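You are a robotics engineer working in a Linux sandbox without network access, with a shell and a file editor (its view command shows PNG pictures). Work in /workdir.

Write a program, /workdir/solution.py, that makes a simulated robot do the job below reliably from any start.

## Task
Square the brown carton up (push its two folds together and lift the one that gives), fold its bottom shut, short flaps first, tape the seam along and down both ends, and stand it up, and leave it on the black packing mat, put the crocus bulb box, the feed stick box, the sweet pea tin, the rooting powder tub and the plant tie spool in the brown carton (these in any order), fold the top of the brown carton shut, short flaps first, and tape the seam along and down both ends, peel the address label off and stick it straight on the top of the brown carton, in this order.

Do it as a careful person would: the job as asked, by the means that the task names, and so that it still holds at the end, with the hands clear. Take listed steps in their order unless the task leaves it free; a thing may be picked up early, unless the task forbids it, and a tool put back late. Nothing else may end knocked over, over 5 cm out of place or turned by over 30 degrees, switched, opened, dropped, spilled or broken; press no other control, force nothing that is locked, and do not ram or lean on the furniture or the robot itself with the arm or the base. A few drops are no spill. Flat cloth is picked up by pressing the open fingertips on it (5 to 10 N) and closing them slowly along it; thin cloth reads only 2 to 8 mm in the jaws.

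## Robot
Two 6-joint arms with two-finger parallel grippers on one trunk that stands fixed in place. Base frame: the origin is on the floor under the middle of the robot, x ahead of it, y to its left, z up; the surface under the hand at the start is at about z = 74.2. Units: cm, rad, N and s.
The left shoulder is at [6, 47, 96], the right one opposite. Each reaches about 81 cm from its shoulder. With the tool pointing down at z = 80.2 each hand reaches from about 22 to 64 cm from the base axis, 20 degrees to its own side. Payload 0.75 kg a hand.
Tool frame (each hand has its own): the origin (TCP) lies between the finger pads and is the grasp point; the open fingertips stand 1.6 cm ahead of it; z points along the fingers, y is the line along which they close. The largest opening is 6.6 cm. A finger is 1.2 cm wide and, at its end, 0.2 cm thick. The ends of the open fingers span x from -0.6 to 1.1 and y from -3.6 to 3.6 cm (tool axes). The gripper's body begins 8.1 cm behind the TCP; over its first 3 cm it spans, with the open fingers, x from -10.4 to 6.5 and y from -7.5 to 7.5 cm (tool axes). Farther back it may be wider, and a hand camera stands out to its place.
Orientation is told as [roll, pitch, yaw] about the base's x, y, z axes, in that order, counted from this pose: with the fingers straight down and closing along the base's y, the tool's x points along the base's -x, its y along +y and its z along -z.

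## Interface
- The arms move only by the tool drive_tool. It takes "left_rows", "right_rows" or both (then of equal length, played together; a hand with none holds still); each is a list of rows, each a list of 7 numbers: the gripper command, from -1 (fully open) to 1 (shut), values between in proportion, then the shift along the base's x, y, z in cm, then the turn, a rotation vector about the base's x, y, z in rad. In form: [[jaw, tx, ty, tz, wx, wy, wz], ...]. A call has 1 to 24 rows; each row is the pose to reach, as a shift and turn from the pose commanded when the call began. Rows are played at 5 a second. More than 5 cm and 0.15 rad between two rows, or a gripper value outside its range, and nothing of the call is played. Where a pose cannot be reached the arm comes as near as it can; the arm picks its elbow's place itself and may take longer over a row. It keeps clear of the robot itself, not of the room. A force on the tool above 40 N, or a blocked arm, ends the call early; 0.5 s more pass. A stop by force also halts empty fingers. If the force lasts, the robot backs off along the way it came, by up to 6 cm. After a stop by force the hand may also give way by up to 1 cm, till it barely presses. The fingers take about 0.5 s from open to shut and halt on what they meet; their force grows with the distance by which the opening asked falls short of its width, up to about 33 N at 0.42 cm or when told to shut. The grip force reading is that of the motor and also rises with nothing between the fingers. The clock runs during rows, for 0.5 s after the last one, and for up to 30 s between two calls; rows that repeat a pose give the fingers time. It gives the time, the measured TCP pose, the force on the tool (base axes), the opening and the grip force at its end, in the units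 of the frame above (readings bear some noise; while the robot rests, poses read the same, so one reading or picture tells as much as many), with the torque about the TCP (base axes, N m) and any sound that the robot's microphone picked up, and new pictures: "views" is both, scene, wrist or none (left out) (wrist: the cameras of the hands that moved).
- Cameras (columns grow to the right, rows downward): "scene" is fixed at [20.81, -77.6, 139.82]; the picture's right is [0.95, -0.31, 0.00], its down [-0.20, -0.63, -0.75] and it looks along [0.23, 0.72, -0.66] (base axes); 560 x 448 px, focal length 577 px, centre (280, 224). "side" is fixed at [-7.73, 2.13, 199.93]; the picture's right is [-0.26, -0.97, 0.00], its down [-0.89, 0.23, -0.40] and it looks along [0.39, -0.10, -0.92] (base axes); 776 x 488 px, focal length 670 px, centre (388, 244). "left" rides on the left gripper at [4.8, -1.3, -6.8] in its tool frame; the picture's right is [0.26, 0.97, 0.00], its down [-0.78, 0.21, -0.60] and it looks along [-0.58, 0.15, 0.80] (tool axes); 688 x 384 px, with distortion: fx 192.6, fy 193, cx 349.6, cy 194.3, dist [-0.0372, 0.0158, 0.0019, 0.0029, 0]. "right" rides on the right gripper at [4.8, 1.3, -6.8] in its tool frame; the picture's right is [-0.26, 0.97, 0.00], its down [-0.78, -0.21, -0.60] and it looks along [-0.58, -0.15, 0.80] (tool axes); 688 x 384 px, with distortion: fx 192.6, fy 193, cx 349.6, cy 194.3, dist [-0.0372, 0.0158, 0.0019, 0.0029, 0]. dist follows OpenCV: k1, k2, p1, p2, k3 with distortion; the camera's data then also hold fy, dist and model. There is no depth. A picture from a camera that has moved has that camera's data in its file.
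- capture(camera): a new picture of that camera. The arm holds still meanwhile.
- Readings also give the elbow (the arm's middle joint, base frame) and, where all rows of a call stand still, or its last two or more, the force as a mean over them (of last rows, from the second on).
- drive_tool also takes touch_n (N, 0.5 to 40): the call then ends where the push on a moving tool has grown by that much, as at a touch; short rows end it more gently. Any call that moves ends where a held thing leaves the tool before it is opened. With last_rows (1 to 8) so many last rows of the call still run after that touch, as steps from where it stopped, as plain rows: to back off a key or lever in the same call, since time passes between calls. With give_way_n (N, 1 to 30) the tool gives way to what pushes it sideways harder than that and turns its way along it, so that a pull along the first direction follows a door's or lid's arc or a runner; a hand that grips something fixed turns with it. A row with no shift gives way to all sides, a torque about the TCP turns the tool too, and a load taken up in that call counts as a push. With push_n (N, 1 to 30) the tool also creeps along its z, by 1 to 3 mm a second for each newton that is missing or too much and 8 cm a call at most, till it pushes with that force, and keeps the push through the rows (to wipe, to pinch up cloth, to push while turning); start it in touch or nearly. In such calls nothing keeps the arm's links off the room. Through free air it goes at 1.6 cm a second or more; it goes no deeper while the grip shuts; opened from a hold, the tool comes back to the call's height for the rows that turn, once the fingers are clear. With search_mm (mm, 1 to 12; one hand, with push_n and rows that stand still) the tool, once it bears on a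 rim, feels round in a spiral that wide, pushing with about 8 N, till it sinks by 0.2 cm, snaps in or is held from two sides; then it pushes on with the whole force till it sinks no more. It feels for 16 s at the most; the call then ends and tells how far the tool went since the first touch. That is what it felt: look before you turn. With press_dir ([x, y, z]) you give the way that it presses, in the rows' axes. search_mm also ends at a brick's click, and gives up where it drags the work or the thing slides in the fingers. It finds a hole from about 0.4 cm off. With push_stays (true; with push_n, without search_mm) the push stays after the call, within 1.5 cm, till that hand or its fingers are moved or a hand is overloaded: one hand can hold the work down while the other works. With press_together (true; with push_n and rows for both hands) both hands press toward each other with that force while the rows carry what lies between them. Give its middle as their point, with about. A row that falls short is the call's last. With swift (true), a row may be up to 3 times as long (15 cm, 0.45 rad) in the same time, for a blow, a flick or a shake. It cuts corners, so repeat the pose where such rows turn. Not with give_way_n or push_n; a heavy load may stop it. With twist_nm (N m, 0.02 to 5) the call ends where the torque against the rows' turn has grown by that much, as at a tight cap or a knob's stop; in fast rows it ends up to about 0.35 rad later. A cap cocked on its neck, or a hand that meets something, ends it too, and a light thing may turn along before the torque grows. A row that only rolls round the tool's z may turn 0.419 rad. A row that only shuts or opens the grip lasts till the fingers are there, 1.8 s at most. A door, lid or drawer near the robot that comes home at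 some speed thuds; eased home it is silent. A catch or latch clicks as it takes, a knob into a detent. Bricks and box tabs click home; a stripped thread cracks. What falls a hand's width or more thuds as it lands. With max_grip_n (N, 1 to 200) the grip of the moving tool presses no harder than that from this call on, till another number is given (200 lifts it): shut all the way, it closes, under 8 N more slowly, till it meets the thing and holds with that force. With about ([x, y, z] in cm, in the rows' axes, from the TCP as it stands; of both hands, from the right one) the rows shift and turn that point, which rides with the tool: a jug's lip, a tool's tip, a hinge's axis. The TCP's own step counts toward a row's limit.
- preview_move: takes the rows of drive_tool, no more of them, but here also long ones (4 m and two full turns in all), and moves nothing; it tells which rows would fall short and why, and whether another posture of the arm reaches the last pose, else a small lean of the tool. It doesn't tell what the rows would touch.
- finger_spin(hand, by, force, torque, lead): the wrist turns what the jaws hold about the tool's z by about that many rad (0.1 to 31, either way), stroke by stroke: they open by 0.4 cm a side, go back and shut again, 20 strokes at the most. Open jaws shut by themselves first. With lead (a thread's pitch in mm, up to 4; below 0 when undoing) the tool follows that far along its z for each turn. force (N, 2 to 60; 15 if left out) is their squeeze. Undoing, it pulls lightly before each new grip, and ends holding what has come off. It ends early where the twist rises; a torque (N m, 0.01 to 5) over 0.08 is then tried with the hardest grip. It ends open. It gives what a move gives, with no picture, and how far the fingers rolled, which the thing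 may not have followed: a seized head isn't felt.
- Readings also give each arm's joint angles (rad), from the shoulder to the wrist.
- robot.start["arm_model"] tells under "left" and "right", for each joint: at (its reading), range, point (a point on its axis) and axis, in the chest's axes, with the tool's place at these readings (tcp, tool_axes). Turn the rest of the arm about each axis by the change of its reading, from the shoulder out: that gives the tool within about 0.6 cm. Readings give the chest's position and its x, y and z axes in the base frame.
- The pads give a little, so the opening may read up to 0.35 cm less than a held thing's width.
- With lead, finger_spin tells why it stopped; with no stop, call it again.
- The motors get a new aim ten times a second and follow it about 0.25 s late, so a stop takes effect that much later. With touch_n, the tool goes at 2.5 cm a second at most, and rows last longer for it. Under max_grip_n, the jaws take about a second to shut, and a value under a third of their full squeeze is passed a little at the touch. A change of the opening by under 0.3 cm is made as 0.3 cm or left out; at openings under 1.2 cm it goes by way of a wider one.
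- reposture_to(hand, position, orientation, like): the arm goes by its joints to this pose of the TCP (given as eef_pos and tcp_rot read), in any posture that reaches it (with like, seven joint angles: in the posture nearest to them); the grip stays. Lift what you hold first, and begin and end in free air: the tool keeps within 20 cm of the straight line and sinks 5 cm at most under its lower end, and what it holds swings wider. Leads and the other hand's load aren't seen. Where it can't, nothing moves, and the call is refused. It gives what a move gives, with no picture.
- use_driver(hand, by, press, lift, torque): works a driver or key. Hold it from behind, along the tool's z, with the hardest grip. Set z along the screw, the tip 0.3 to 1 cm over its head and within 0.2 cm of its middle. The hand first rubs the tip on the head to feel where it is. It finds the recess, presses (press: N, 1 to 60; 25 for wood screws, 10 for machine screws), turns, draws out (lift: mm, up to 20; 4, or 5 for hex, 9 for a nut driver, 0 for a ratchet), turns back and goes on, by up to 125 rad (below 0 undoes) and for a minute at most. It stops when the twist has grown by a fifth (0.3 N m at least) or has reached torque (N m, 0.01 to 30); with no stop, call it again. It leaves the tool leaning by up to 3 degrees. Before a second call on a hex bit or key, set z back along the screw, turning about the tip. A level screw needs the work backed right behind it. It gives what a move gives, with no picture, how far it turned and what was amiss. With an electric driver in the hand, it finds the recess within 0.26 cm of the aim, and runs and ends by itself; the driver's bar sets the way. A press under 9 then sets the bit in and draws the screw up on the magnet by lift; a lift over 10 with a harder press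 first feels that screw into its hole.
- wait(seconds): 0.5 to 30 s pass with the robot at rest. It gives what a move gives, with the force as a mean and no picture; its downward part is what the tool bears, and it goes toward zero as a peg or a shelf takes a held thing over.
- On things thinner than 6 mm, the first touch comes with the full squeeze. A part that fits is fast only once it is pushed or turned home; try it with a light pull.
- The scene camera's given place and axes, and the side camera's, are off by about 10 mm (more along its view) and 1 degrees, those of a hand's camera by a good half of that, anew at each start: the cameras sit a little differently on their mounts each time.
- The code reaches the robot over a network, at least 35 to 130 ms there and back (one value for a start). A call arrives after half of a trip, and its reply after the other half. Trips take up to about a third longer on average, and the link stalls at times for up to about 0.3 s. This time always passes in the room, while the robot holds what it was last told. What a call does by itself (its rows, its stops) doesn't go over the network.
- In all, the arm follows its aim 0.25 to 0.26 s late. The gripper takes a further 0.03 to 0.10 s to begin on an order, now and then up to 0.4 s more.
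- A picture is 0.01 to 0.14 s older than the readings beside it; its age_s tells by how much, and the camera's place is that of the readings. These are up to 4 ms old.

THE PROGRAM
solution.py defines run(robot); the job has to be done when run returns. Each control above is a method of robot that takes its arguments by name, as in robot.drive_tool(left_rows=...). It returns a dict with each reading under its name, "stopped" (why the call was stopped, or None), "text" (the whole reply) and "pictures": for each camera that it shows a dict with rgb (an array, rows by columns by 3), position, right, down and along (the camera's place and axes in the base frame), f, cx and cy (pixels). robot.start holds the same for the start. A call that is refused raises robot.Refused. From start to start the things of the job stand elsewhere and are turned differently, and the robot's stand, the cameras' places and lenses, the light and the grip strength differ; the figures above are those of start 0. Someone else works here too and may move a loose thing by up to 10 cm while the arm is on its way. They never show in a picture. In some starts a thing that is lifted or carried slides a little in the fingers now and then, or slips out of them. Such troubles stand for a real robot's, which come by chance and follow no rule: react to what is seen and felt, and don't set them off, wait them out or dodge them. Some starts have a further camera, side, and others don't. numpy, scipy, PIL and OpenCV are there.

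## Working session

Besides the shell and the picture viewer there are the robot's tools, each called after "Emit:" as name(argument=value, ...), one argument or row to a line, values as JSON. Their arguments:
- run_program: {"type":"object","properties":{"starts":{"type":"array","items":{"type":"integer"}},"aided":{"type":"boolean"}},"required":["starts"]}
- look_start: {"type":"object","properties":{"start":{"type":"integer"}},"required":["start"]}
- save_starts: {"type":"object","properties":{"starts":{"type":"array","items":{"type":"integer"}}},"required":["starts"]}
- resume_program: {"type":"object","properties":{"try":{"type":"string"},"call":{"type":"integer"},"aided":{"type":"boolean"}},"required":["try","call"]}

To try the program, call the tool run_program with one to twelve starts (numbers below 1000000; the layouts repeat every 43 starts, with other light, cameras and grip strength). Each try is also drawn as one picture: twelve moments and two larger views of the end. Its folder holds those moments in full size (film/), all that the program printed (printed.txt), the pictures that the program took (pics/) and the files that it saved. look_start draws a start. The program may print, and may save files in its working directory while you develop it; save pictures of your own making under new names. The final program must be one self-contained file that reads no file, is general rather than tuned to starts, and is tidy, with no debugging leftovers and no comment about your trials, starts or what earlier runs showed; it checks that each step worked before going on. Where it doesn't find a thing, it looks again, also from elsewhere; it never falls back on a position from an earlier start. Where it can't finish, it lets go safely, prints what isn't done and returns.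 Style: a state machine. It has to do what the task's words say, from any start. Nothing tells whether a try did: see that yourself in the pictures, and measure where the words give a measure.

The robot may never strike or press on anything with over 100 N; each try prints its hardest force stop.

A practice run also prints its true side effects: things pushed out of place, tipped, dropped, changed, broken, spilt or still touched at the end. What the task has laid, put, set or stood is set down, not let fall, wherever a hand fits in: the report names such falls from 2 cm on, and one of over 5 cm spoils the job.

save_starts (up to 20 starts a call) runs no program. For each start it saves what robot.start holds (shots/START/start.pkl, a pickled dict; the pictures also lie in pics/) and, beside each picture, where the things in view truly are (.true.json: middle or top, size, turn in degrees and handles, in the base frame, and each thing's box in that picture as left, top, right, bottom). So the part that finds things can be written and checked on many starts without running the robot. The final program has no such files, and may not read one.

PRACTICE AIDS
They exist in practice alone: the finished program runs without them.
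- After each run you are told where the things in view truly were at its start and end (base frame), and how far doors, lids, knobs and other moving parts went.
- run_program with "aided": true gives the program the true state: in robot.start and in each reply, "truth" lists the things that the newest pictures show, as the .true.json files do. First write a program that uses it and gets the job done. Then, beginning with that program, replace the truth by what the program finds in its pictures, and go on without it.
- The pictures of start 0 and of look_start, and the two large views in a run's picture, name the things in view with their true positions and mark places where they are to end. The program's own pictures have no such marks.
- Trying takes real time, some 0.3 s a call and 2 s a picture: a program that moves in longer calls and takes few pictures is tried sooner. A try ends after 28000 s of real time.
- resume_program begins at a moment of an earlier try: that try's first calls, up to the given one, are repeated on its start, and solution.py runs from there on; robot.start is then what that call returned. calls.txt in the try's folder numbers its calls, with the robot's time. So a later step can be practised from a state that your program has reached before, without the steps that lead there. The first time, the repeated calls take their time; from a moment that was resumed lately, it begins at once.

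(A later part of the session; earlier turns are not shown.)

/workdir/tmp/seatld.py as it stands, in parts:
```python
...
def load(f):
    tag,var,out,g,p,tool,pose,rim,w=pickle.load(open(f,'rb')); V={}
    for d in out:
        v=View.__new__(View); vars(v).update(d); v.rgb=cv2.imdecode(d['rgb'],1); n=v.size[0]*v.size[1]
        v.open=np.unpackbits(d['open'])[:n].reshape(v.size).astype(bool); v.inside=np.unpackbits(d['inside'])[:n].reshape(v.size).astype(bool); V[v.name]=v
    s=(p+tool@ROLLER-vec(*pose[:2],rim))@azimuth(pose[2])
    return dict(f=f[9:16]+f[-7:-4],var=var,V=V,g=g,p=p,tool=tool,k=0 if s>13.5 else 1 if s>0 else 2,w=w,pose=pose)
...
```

View /workdir/runs/224_start190/film.png

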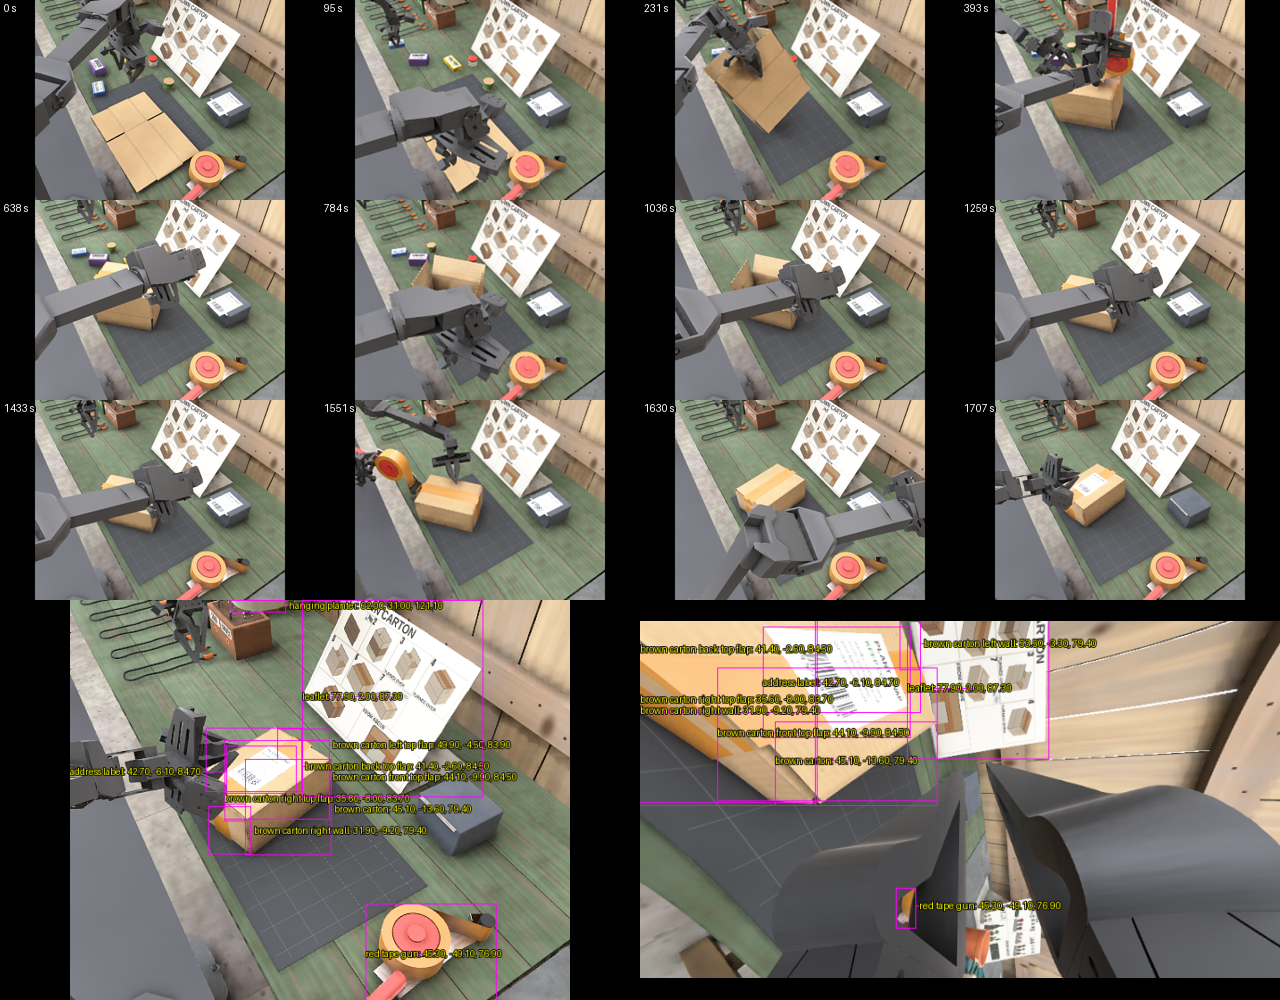

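View /workdir/tmp/v0.png

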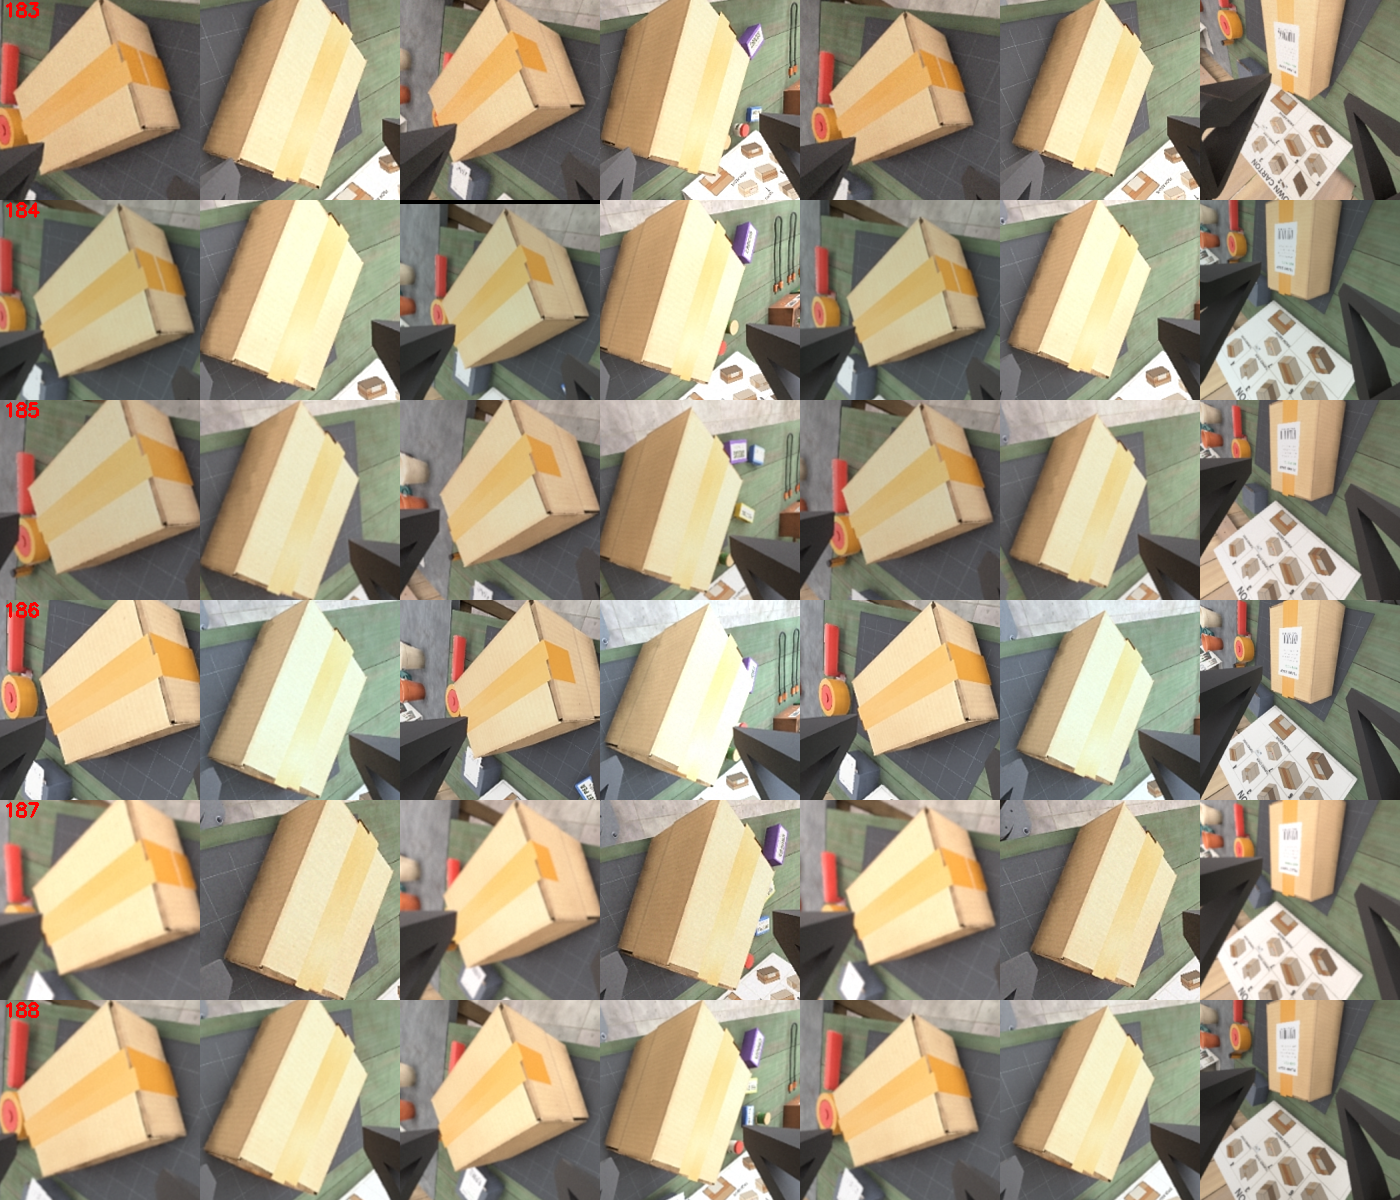

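View /workdir/tmp/v1.png

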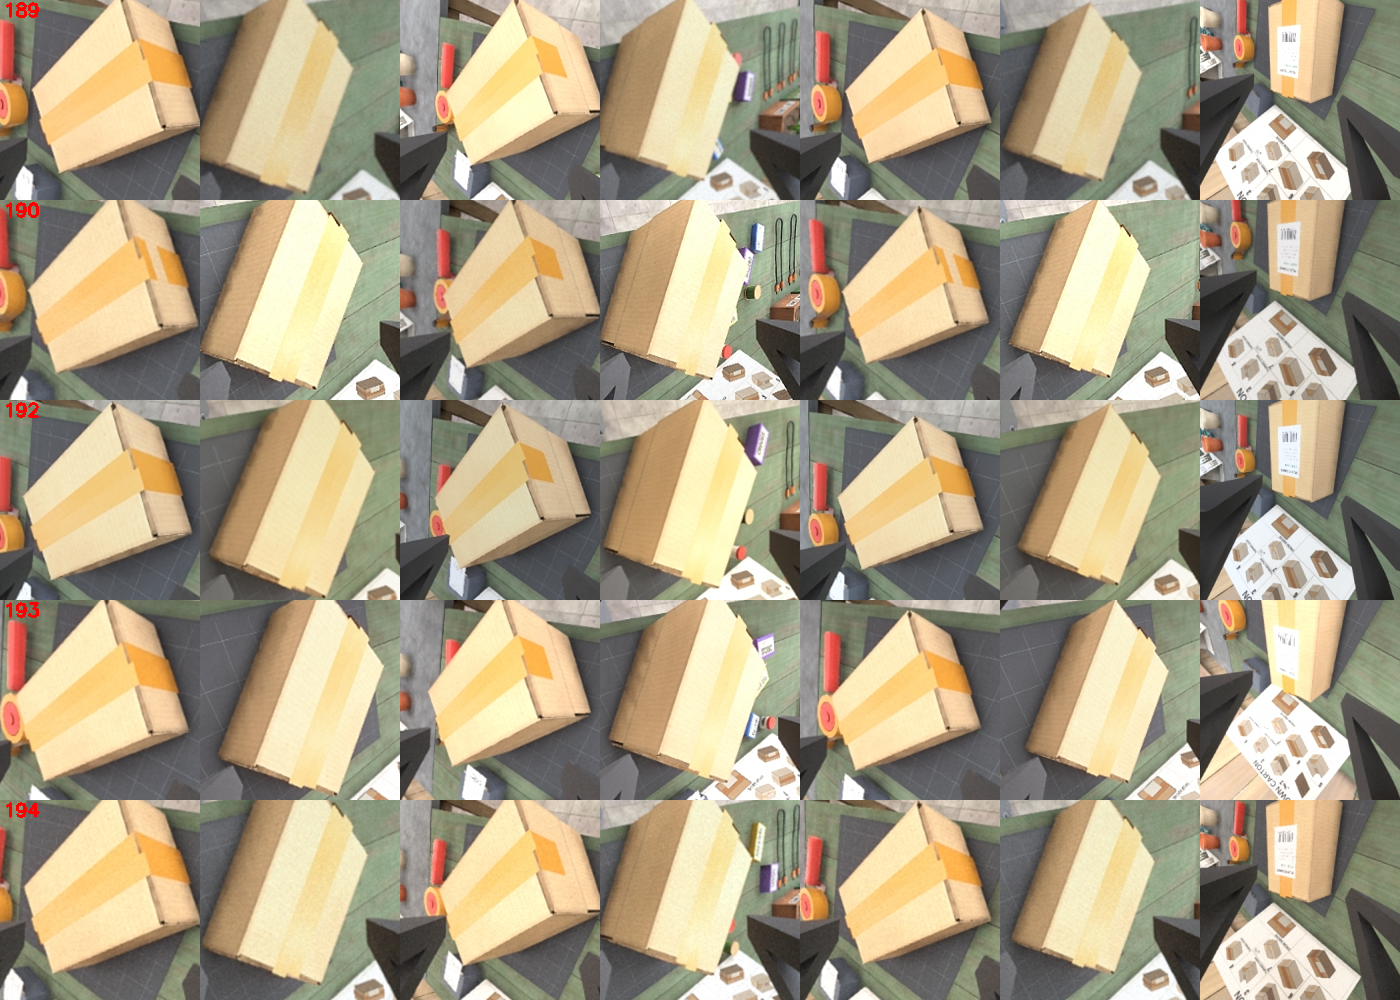

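View /workdir/runs/224_start191/film.png

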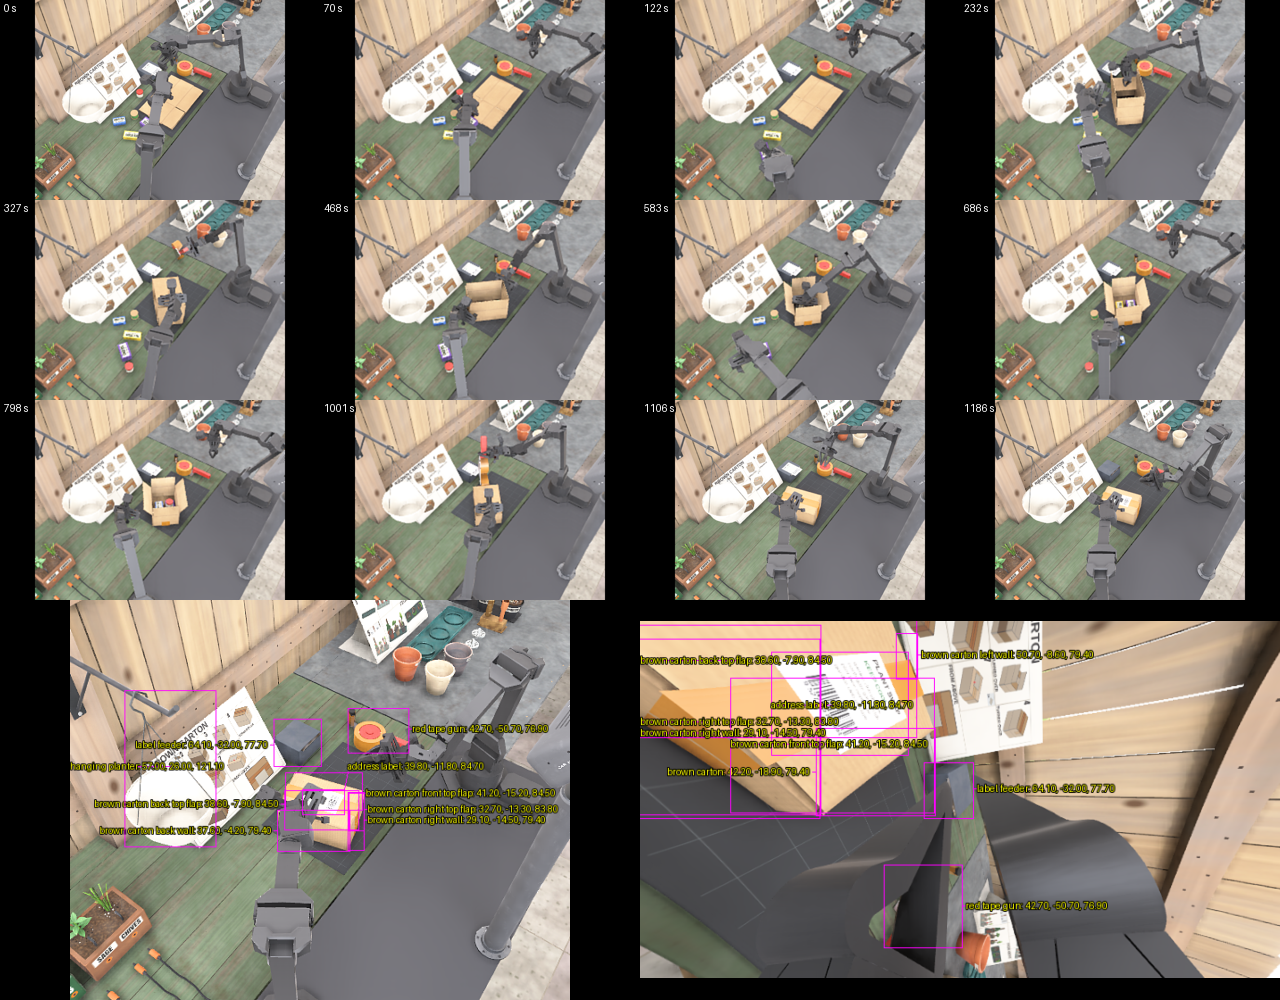

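```bash
cd /workdir && python - <<'E'
import glob,json,cv2,numpy as np
def groups_of(d):
    ps=sorted(glob.glob(d+'/pics/*.png'),key=lambda p:int(p.split('/')[-1].split('_')[0])); ps=[p for p in ps if '/000_' not in p]
    G=[]
    for p in ps:
        n=int(p.split('/')[-1].split('_')[0]); c=p.split('_')[-1][:-4]
        if G and c not in G[-1] and 'side' not in G[-1] and n-G[-1]['n']==1: G[-1][c]=p; G[-1]['n']=n
        else: G.append({c:p,'n':n})
    return G
def crop(png,P,r,size=340):
    j=json.load(open(png[:-3]+'json')); im=cv2.imread(png); d=np.array(P)-j['position']; z=d@j['along']
    u,v=j['cx']+j['f']*(d@j['right'])/z,j['cy']+j['f']*(d@j['down'])/z; h=j['f']*r/z
    M=np.array([[size/2/h,0,size/2-u*size/2/h],[0,size/2/h,size/2-v*size/2/h]]); return cv2.warpAffine(im,M,(size,size),flags=cv2.INTER_CUBIC)
full=lambda g:'left' in g and 'right' in g and 'scene' in g
rows=[]
G=groups_of('runs/224_start191'); F=[i for i,g in enumerate(G) if full(g)]; print('191',F)
x,y=np.mean([json.load(open(G[F[-3]][c][:-3]+'json'))['position'][:2] for c in ('left','right')],0); C=np.array([x+6.3,y,80.])
rows.append(np.hstack([crop(G[22]['left'],C+[0,0,8],17),crop(G[22]['scene'],C+[0,0,8],17),crop(G[F[-3]]['left'],C+[0,0,1],17),crop(G[42]['right'],C,12)]))
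G=groups_of('runs/224_start190'); F=[i for i,g in enumerate(G) if full(g)]; print('190',''.join('F' if full(g) else '.' for g in G))
x,y=np.mean([json.load(open(G[F[-3]][c][:-3]+'json'))['position'][:2] for c in ('left','right')],0); C=np.array([x+6.3,y,80.])
e=np.array([.707,-.707,0])
rows.append(np.hstack([crop(G[F[-3]]['left'],C-10*e,8),crop(G[F[-2]]['left'],C-10*e,8),crop(G[F[-1]]['left'],C-10*e,8),crop(G[F[-3]]['scene'],C+6*e,15)]))
cv2.imwrite('tmp/x.png',np.vstack(rows))
print([G[F[k]] for k in (-3,-2,-1)])
E
grep -n "def \|^class " solution.py | sed -n 1,400p | grep -iE "tape|strip|seal|wall|end"
```

```text
191 [7, 11, 12, 13, 16, 22, 23, 24, 25, 26, 28, 31, 34, 37, 40, 42, 43, 44, 50, 51, 52]
190 .......F....FFFFF.....FF.....FFFFF.F..F..F..F..F.FFF.....FF.....FF.....FFF...
[{'left': 'runs/224_start190/pics/1008_left.png', 'n': 1011, 'right': 'runs/224_start190/pics/1009_right.png', 'scene': 'runs/224_start190/pics/1010_scene.png', 'side': 'runs/224_start190/pics/1011_side.png'}, {'left': 'runs/224_start190/pics/1013_left.png', 'n': 1016, 'right': 'runs/224_start190/pics/1014_right.png', 'scene': 'runs/224_start190/pics/1015_scene.png', 'side': 'runs/224_start190/pics/1016_side.png'}, {'left': 'runs/224_start190/pics/1021_left.png', 'n': 1024, 'right': 'runs/224_start190/pics/1022_right.png', 'scene': 'runs/224_start190/pics/1023_scene.png', 'side': 'runs/224_start190/pics/1024_side.png'}]
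144:    def inverse(self, p, tool, near=None, bend=1):
164:    def posture(self, p, tool, bend, spare=0.05):
241:    def bend(self):
252:    def posture(self, p, tool, bend=None):
411:    def reposture(self, arm, p, tool, bend):
521:    def straight(self, start, end):
531:    def leg(self, start, end):
539:    def route(self, start, end):
550:    def arch(self, start, end):
563:    def search(self, start, end, attempts):
1091:class TapeGun(Thing):
1163:    def back_wall(self):
1221:    def tape_reach(self, views, end):
1463:    def bend_over(self):
1519:    def slide_carton(self, end):
1524:        def on_wall(arm, share, force=0.0, out=0.0, up=0.0):
1585:    def seal(self):
1611:    def check_tape(self):
1724:        def on_wall(share, up):
1939:    def bend_right_wrist(self, bend):
2039:    def feel_end(self, end, up, tilt):
2051:    def tape_end(self, end, first, last):
2056:        def on_wall(force, share=0.0, turn=0.0):
2074:    def tape_seam(self):
```

View /workdir/tmp/w0.png

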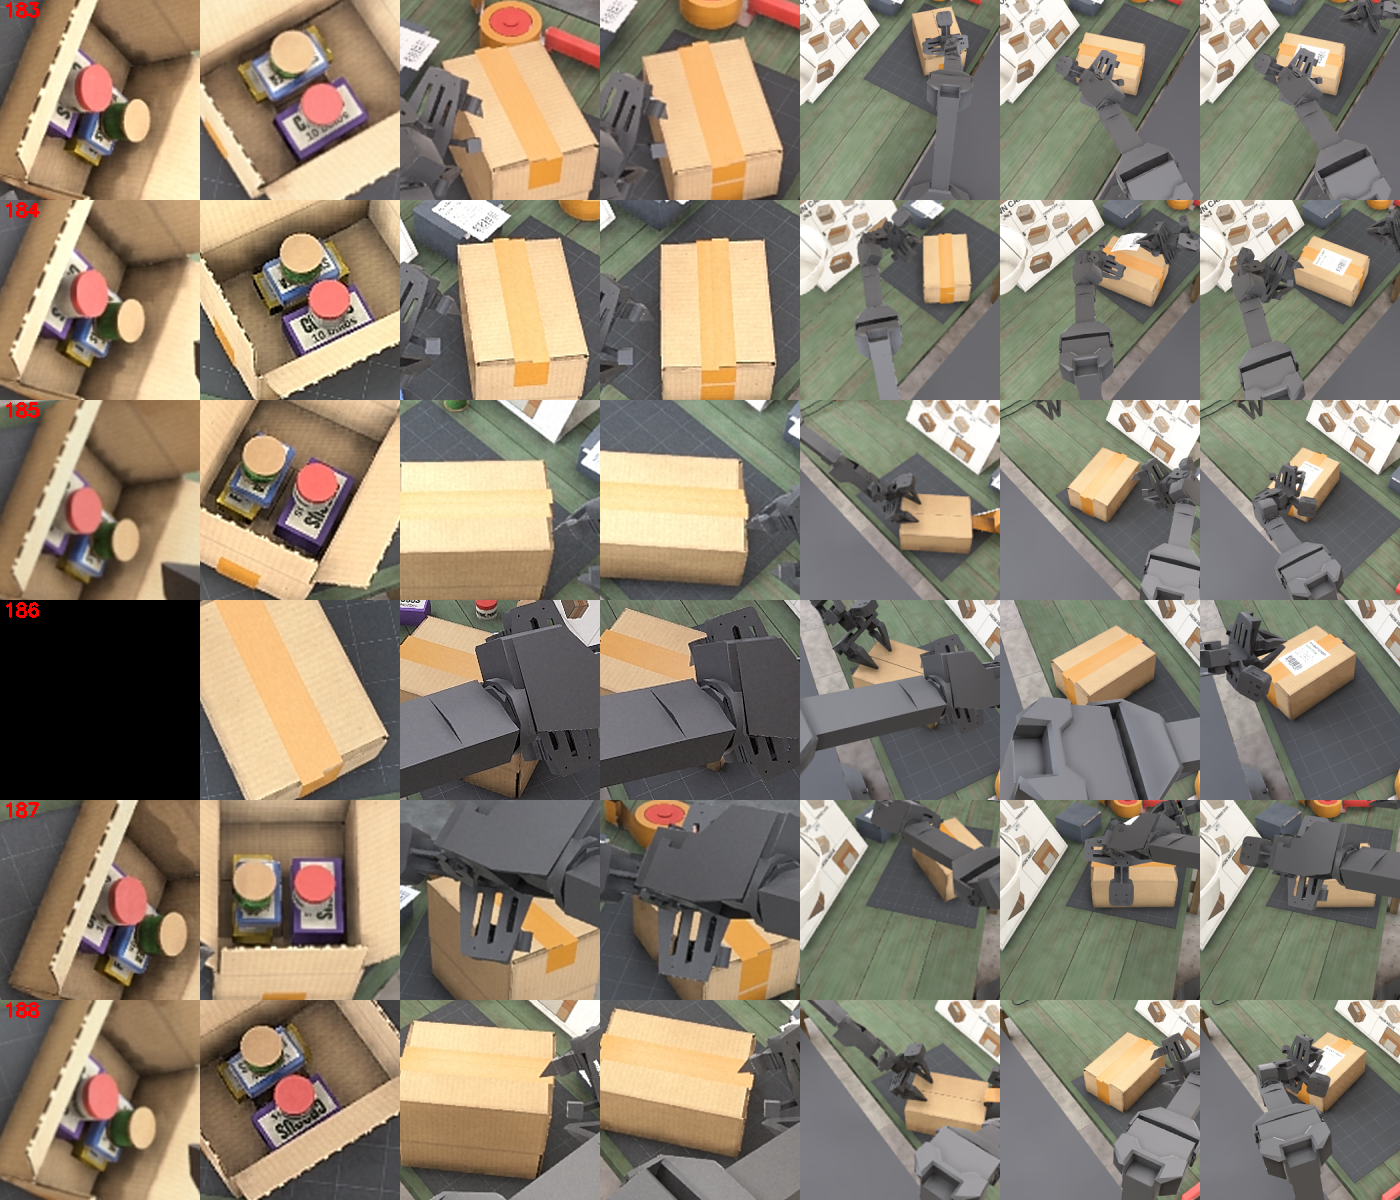

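View /workdir/tmp/w1.png

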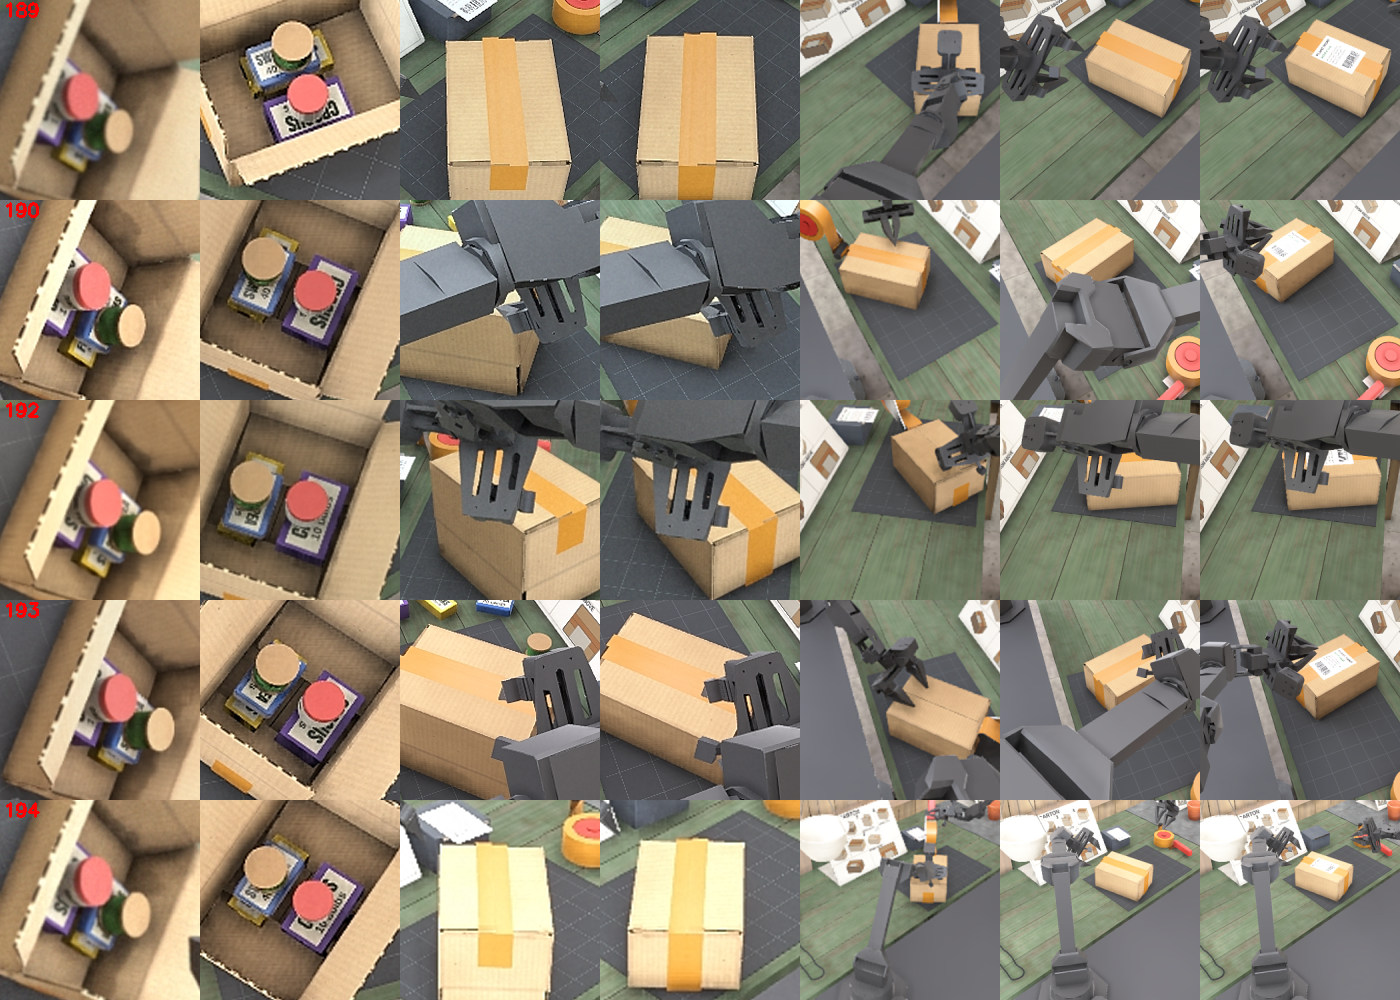

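View /workdir/tmp/x.png

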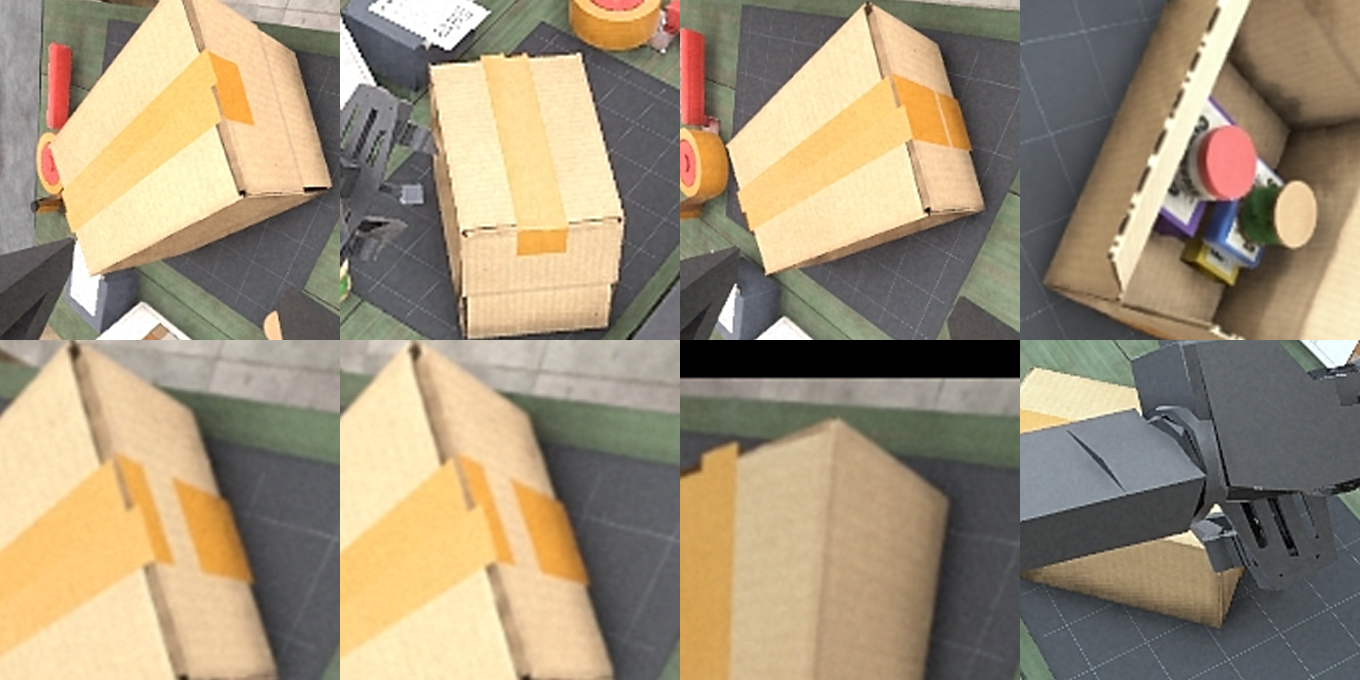

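```bash
cd /workdir && sed -n 1215,1250p solution.py && sed -n 1580,1640p solution.py && sed -n 2035,2135p solution.py
```

```text
            rise = np.outer(cos(angle), Z) - np.outer(sin(angle), out)
            faces.append(ends + rise[:, None] * vec(0, 0, FLAP, FLAP)[:, None])
        faces = np.stack(faces, 1)
        faces[..., 0] += faces[..., 1] * sin(poses[:, 3, None, None])
        return [posed(faces, poses)]

    def tape_reach(self, views, end):
        """How far the tape, which is warmer in colour than the card, goes down an end wall, by each view that shows it."""
        top, across = self.at(end * HALF_LENGTH), azimuth(self.pose[2] + 90 - self.pose[3])
        points = np.array([top + aside * across - down * Z for aside in (0, -5.5, 5.5) for down in np.arange(1.2, 5.1, 0.2)])
        for view in views:
            colours, seen = view.sample(view.rgb + 5.0, points)
            if seen.all() and end * unit(view.place - top) @ self.e > 0.25:
                warmth = np.log(colours[:, 0] / colours[:, 2]).reshape(3, -1)
                yield 1.1 + 0.2 * np.cumprod(warmth[0] > np.median(warmth[1:]) + 0.25).sum()

    def solid(self):
        flaps = [Solid(face.mean(0), (norm(face[1] - face[0]), 1.5, FLAP), frame(face[2] - face[1], face[1] - face[0]))
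                 for face in self.shapes(self.pose[None])[0][0, -4:]]
        return Solids([super().solid()] + flaps)


# ---------------------------------------------------------------------------- the job

SURVEY = [(34, 16, 100, 0, 0, 0), (25, 11, 106, -15, -20, 55), (24, 15, 94, -35, 15, 55), (33, 38, 98, -35, 25, 50),
          (30, 30, 104, 0, -15, 0), (32, 35, 108, 20, -25, -60), (34, 17, 93, 35, 20, -55), (28, 42, 102, 0, 0, -25)]
PITCHES = (0, -10, -20, 10, -30, 20, -40, -50)         # of a hand that takes a thing; below 0 toward its camera
ROLLS = (0, 10, -10, 18, -18)           # of that hand; a low box yields to it
TRIES = 8
FOLD_HOLDS = (19, 0.9), (23, 1.1), (19, 0.7)           # on the flat carton: the left hand's lean, the right one's height
HOVER, NEAR, FLOOR_Z = 5.0, 18.0, 75.0
SPLAYED = -40.0                         # how the long top flaps rest while the carton is packed
SLOTS = {'feed stick box': (3.4, 0.2, 16), 'crocus bulb box': (-3.0, 0.55, -12), 'sweet pea tin': (3.7, 2.75, 10),
         'rooting powder tub': (-2.8, 4.2, -5), 'plant tie spool': (3.2, 4.8, 5)}     # across, above the floor, hand's roll
CLOSING_YAW = -45.0                     # of the seam, for which both hands reach all flaps
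ROLLER_END, GUN_MIDDLE = ROLLER + 2.1 * Z, vec(8.6, -0.6, -0.8)         # of the gun as it is taken, in tool axes
        robot.set_opening(right, 1.7)
        robot.wait(5)
        robot.set_opening(right, 5.5)
        robot.shift(right, 12 * Z)

    def seal(self):
        """Fold the long flaps down, hold them, and tape the seam."""
        carton = self.carton
        if self.attempt or carton.flaps[2] == 90:
            carton.flaps[2:] = 20
            self.straighten()
            carton.flaps[2:] = np.clip(carton.flaps_seen[2:] - 15, SPLAYED, 20)
        self.fold_long_flaps()
        carton.flaps[2] = 70
        self.locate(carton, [self.right])
        check(carton.flaps_seen[2] > 62 - 20 * self.attempt, 'a long flap seems to have sprung up')
        carton.flaps[2] = 90
        self.note(carton)
        self.take_gun()
        self.tape_seam()
        return 'put_gun_away'

    def put_gun_away(self):
        if self.in_hand:
            self.draw_back(self.left)
            if not self.put_gun_back():
                self.take_gun()
                self.put_gun_back()
            self.bend_right_wrist(1)
        return 'check_tape'

    def check_tape(self):
        """See that the tape goes well down both end walls."""
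        carton = self.carton
        views = self.locate(carton)
        if self.spare_strips and any(max(carton.tape_reach(views, end), default=5) < 2.8 for end in (1, -1)):
            self.spare_strips -= 1
            return 'seal'
        return 'turn_over' if carton.rim == UPTURNED_RIM else 'slide_over'

    def fold_long_flaps(self):
        """Push the flaps down in turn, the other hand steadying the carton; then the left one holds both."""
        robot, left, right, carton = self.robot, self.left, self.right, self.carton
        e, n = carton.e, carton.n
        tools = {left: leaning(0.64 * n - 0.77 * e, 50, -0.77 * n - 0.64 * e) @ about(Z, -20), right: leaning(-n, 24, -n)}
        first = {left: carton.flaps[2], right: carton.flaps[3]}

        def on_flap(arm, angle, force=0.0, up=0.0, back=0.0, lever=5.8):
            out, late = -SIGN[arm.side] * n, np.clip((angle - 40) / 45, 0, 1)
            along, lever = (3.7, lever - 0.2 * late) if arm is right else (0.5 - 0.8 * late, lever - 0.7 * late)
            place = (carton.at(along, 0, 0.35 + up) + (7.7 + back) * out
                     + lever * (Z * cos(angle) - out * sin(angle)) + 0.5 * (out * cos(angle) + Z * sin(angle)))
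            return place, tools[arm], -force * (out * cos(angle - 20 + 20 * late) + Z * sin(angle - 20 + 20 * late))

        def pushing(arm):
            """Stages of (angle, force). A flap that gives easily gets less force, or the finger would run over its edge."""
            forces, needed = (2, 6, 7, 12) if arm is right else (2, 8, 9, 12), 2.0
            for angles in np.linspace(first[arm], 90, 16).reshape(-1, 2):
                usual = np.interp(angles, (first[arm], max(first[arm], 0) + 15, 60, 90), forces)
                yield list(zip(angles, np.minimum(usual, np.interp(angles, (60, 90), (needed + 2.2, 12)))))
                needed = max(0.5, norm(arm.force) - 2.2 * (arm.at - arm.wanted) @ unit(arm.force))
        with suppress(FellShort):       # low over the robot's stand; the checks on the tape tell if it went far enough
            self.robot.move(self.right, *stops, step=1, touching=True)
        return self.robot.sounds.count('rip') - before

    def feel_end(self, end, up, tilt):
        """Creep up to an end wall till the roller is held back. Gives where along the seam it first touched."""
        robot, right, lags = self.robot, self.right, []
        start = 14.7 - end / 2
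        robot.move(right, *[self.on_seam(end * s, up, tilt) for s in (start + 0.8, start)], step=0.5, touching=True)
        for s in np.arange(start - 0.3, 10, -0.3):
            robot.move(right, self.on_seam(end * s, up, tilt), touching=True)
            lags.append(end * (right.at - right.wanted) @ self.carton.e)
            if lags[-1] > np.median(lags) + 0.45:
                return s + lags[-1] - np.median(lags)
        raise Failed('the roller finds no end wall')

    def tape_end(self, end, first, last):
        """Roll along an end wall from one (height, tilt) to another, gently, for the push twists the gun in the fingers."""
        carton = self.carton
        carton.pose[:2] += end * (self.feel_end(end, *first) - 12.4) * carton.e[:2]

        def on_wall(force, share=0.0, turn=0.0):
            place, tool, _ = self.on_seam(end * 12.4, *(first + (last - first) * share))
            return place, about(Z, turn) @ tool, -end * force * carton.e

        def stroke(force, turn):
            return self.roll(*[on_wall(force + 0.6 * share, share, turn) for share in np.linspace(0, 1, 6)])

        force = 3.0
        if end > 0:
            self.roll(self.on_seam(13.1, *first), on_wall(0))
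            for force in np.arange(2.8, 7, 0.6):
                self.roll(on_wall(force), on_wall(force))
                if 'rip' in self.robot.sounds:
                    break
            check('rip' in self.robot.sounds, 'the tape does not catch')
        check(any(stroke(force + more, turn) for more, turn in STROKES), 'the tape does not stick to an end wall')
        self.roll(on_wall(0, 1))

    def tape_seam(self):
        """Lay the tape up one end wall, along the seam and down the other wall, and tear it off over the blade."""
        robot, left, right, carton = self.robot, self.left, self.right, self.carton

        def roll(*stops):
            return self.roll(*[self.on_seam(*stop) for stop in stops])

        def goal(*stop):
            return Goal(*self.on_seam(*stop)[:2], 0, right.point)

        def steepest(s, up, tilts, room):
            return max(tilts, key=lambda tilt: min(room, robot.clearance(right, goal(s, up, tilt), ['carton'])))

        hold, side = carton.at(1, 4, 0.55), azimuth(carton.pose[2] + 122)
        robot.travel({right: goal(16, 4, -10)})
        along, ahead, swivel = self.gun.seat(self.eyes.look('left'), right)
        check(abs(swivel) < 4.5 + self.attempt / 2, 'the tape gun sits askew in the hand')
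        self.seat_gun(along, ahead, swivel)
        first = steepest(15, -4.2, range(-50, -5, 5), 0.4)
        robot.travel({right: goal(15, -4, first)})
        robot.settle(right)
        robot.sounds = ''
        self.tape_end(1, vec(-3.1, first), vec(0.8, first))
        roll((14.1, 0.8, first), (14.1, 3.5, -15), (11, 3.5, -10))
        _, ahead, swivel = self.gun.seat(self.eyes.look('left'), right)
        self.seat_gun(along, ahead, swivel)
        roll((9.5, 3.3, -10), (9.4, 2.3, -10), (9.4, 1.8, -10, 8), (9.4, 1.8, -10, 8))
        rips = roll((3, 1.8, -5, 8))
        check(norm(right.at - right.wanted) < 1.5, 'the roller does not get round the corner')
        robot.move(left, (None, None, ZERO), (left.wanted + 3 * Z - carton.e,))
        robot.travel({left: Goal(hold + 7 * side + 2.5 * Z, leaning(side, 58, -Z), 0)})
        rips += roll((-3.5, 1.8, 10, 8), (-9, 1.7, 25, 8))
        robot.move(left, (hold + 1.5 * Z,))
        robot.move(left, (hold, None, -16 * Z), touching=True)
        corner, last = (steepest(-14, up, range(70, 57, -2), 0.9) for up in (-0.9, -4.6))
        rips += roll((-12.3, 1.4, 30, 6), (-13.6, 1, 36, 5), (-14.4, 0.2, 50), (-14.8, -0.5, corner))
        check(rips > 3, 'the tape does not stick along the seam')
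        self.seat_gun(along, ahead + 0.25, swivel + 2)   # the pull of the tape turns the gun in the fingers
        self.tape_end(-1, vec(-0.6, corner), vec(-4.3, last))
        roll((-19, -4.5, 45), (-22, 5, 23))
        check(robot.sounds.count('snap') == 1, 'the tape is not cut in one piece')

    # ------------------------------------------------------------------------ the label

    def slide_over(self):
        """Slide the carton to the left of the mat, out of the way to the label."""
        self.locate(self.carton)
        x, y = self.mat.pose[:2]
        self.slide_carton(vec(np.clip(40, x - 1, x + 1.5), y + 11, 15))
        return 'put_label_on'

    def put_label_on(self):
        carton, label = self.carton, self.label
        if not self.label_is_off:
            self.peel_label()
        self.robot.travel({self.right: Goal(carton.at(-1.5, 0, 12), label_tool(carton.pose[2]), 0)}, speed=0.5)
        pose, quality = label.refine(self.eyes.look('scene'), label.pose, 0.3)
        self.label_is_off = quality < 1 or norm((pose - label.pose)[:2]) > 1.5
        check(self.label_is_off, 'the label is still on its feeder')
        self.lay_label()
        return 'press_label'
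```

```bash
cd /workdir && cat > tmp/meas.py <<'E'
import glob,json,cv2,numpy as np,re,sys
def groups_of(d):
    ps=sorted(glob.glob(d+'/pics/*.png'),key=lambda p:int(p.split('/')[-1].split('_')[0])); ps=[p for p in ps if '/000_' not in p]
    G=[]
    for p in ps:
        n=int(p.split('/')[-1].split('_')[0]); c=p.split('_')[-1][:-4]
        if G and c not in G[-1] and 'side' not in G[-1] and n-G[-1]['n']==1: G[-1][c]=p; G[-1]['n']=n
        else: G.append({c:p,'n':n})
    return G
def crop(png,P,r,size=270):
    j=json.load(open(png[:-3]+'json')); im=cv2.imread(png); d=np.array(P)-j['position']; z=d@j['along']
    u,v=j['cx']+j['f']*(d@j['right'])/z,j['cy']+j['f']*(d@j['down'])/z; h=j['f']*r/z
    M=np.array([[size/2/h,0,size/2-u*size/2/h],[0,size/2/h,size/2-v*size/2/h]]); return cv2.warpAffine(im,M,(size,size),flags=cv2.INTER_CUBIC)
full=lambda g:'left' in g and 'right' in g and 'scene' in g
G=groups_of('runs/224_start190'); F=[i for i,g in enumerate(G) if full(g)]
x,y=np.mean([json.load(open(G[F[-3]][c][:-3]+'json'))['position'][:2] for c in ('left','right')],0); C=np.array([x+6.3,y,80.])
e=np.array([.707,-.707,0])
r1=[crop(G[F[k]]['left'],C-10*e,8) for k in (-7,-5,-3)]
r1+=[crop(G[F[-3]]['side'],C,16)]
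G6=groups_of('runs/224_start186'); F6=[i for i,g in enumerate(G6) if full(g)]; print(''.join('F' if full(g) else '.' for g in G6))
x,y=np.mean([json.load(open(G6[F6[-3]][c][:-3]+'json'))['position'][:2] for c in ('left','right')],0); C6=np.array([x+6.3,y,80.])
r1+=[crop(G6[F6[-6]]['right'],C6,11)]
fs=sorted(glob.glob('runs/224_start190/film/*.png'))
r2=[cv2.resize(cv2.imread(f)[a:a+s,b:b+s],(450,450),interpolation=cv2.INTER_CUBIC) for f,a,b,s in ((fs[9],150,120,180),(fs[10],120,110,180),(fs[11],120,110,180))]
cv2.imwrite('tmp/x.png',np.vstack([np.hstack(r1),np.hstack(r2)]))
print([G[F[k]]['left'] for k in (-7,-5,-3)])
im=cv2.imread(G[F[-3]]['left']); cv2.imwrite('tmp/y.png',cv2.resize(im[40:300,230:490],(1040,1040),interpolation=cv2.INTER_CUBIC))
E
python tmp/meas.py; grep -n "spare_strips" solution.py; grep -nE "^HALF_LENGTH|HALF_LENGTH *[,=]" solution.py | head -3
```

```text
.......F...FFFFF.....FFFFF.F..F..F..F..F...FF.....FFF...
['runs/224_start190/pics/796_left.png', 'runs/224_start190/pics/903_left.png', 'runs/224_start190/pics/1008_left.png']
1302:        self.spare_strips = 3           # to lay over a strip whose end is short
1615:        if self.spare_strips and any(max(carton.tape_reach(views, end), default=5) < 2.8 for end in (1, -1)):
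1616:            self.spare_strips -= 1
1171:HALF_LENGTH, HALF_WIDTH, FLAP = 11.35, 7.85, 7.5
1182:        super().__init__('carton', (2 * HALF_LENGTH, 2 * HALF_WIDTH, rim - TABLE_Z), [(CARD, None)], least=0.5)
1210:        body = block((-HALF_LENGTH, HALF_LENGTH), (-HALF_WIDTH, HALF_WIDTH), (MAT_Z + 0.1, self.rim))
```

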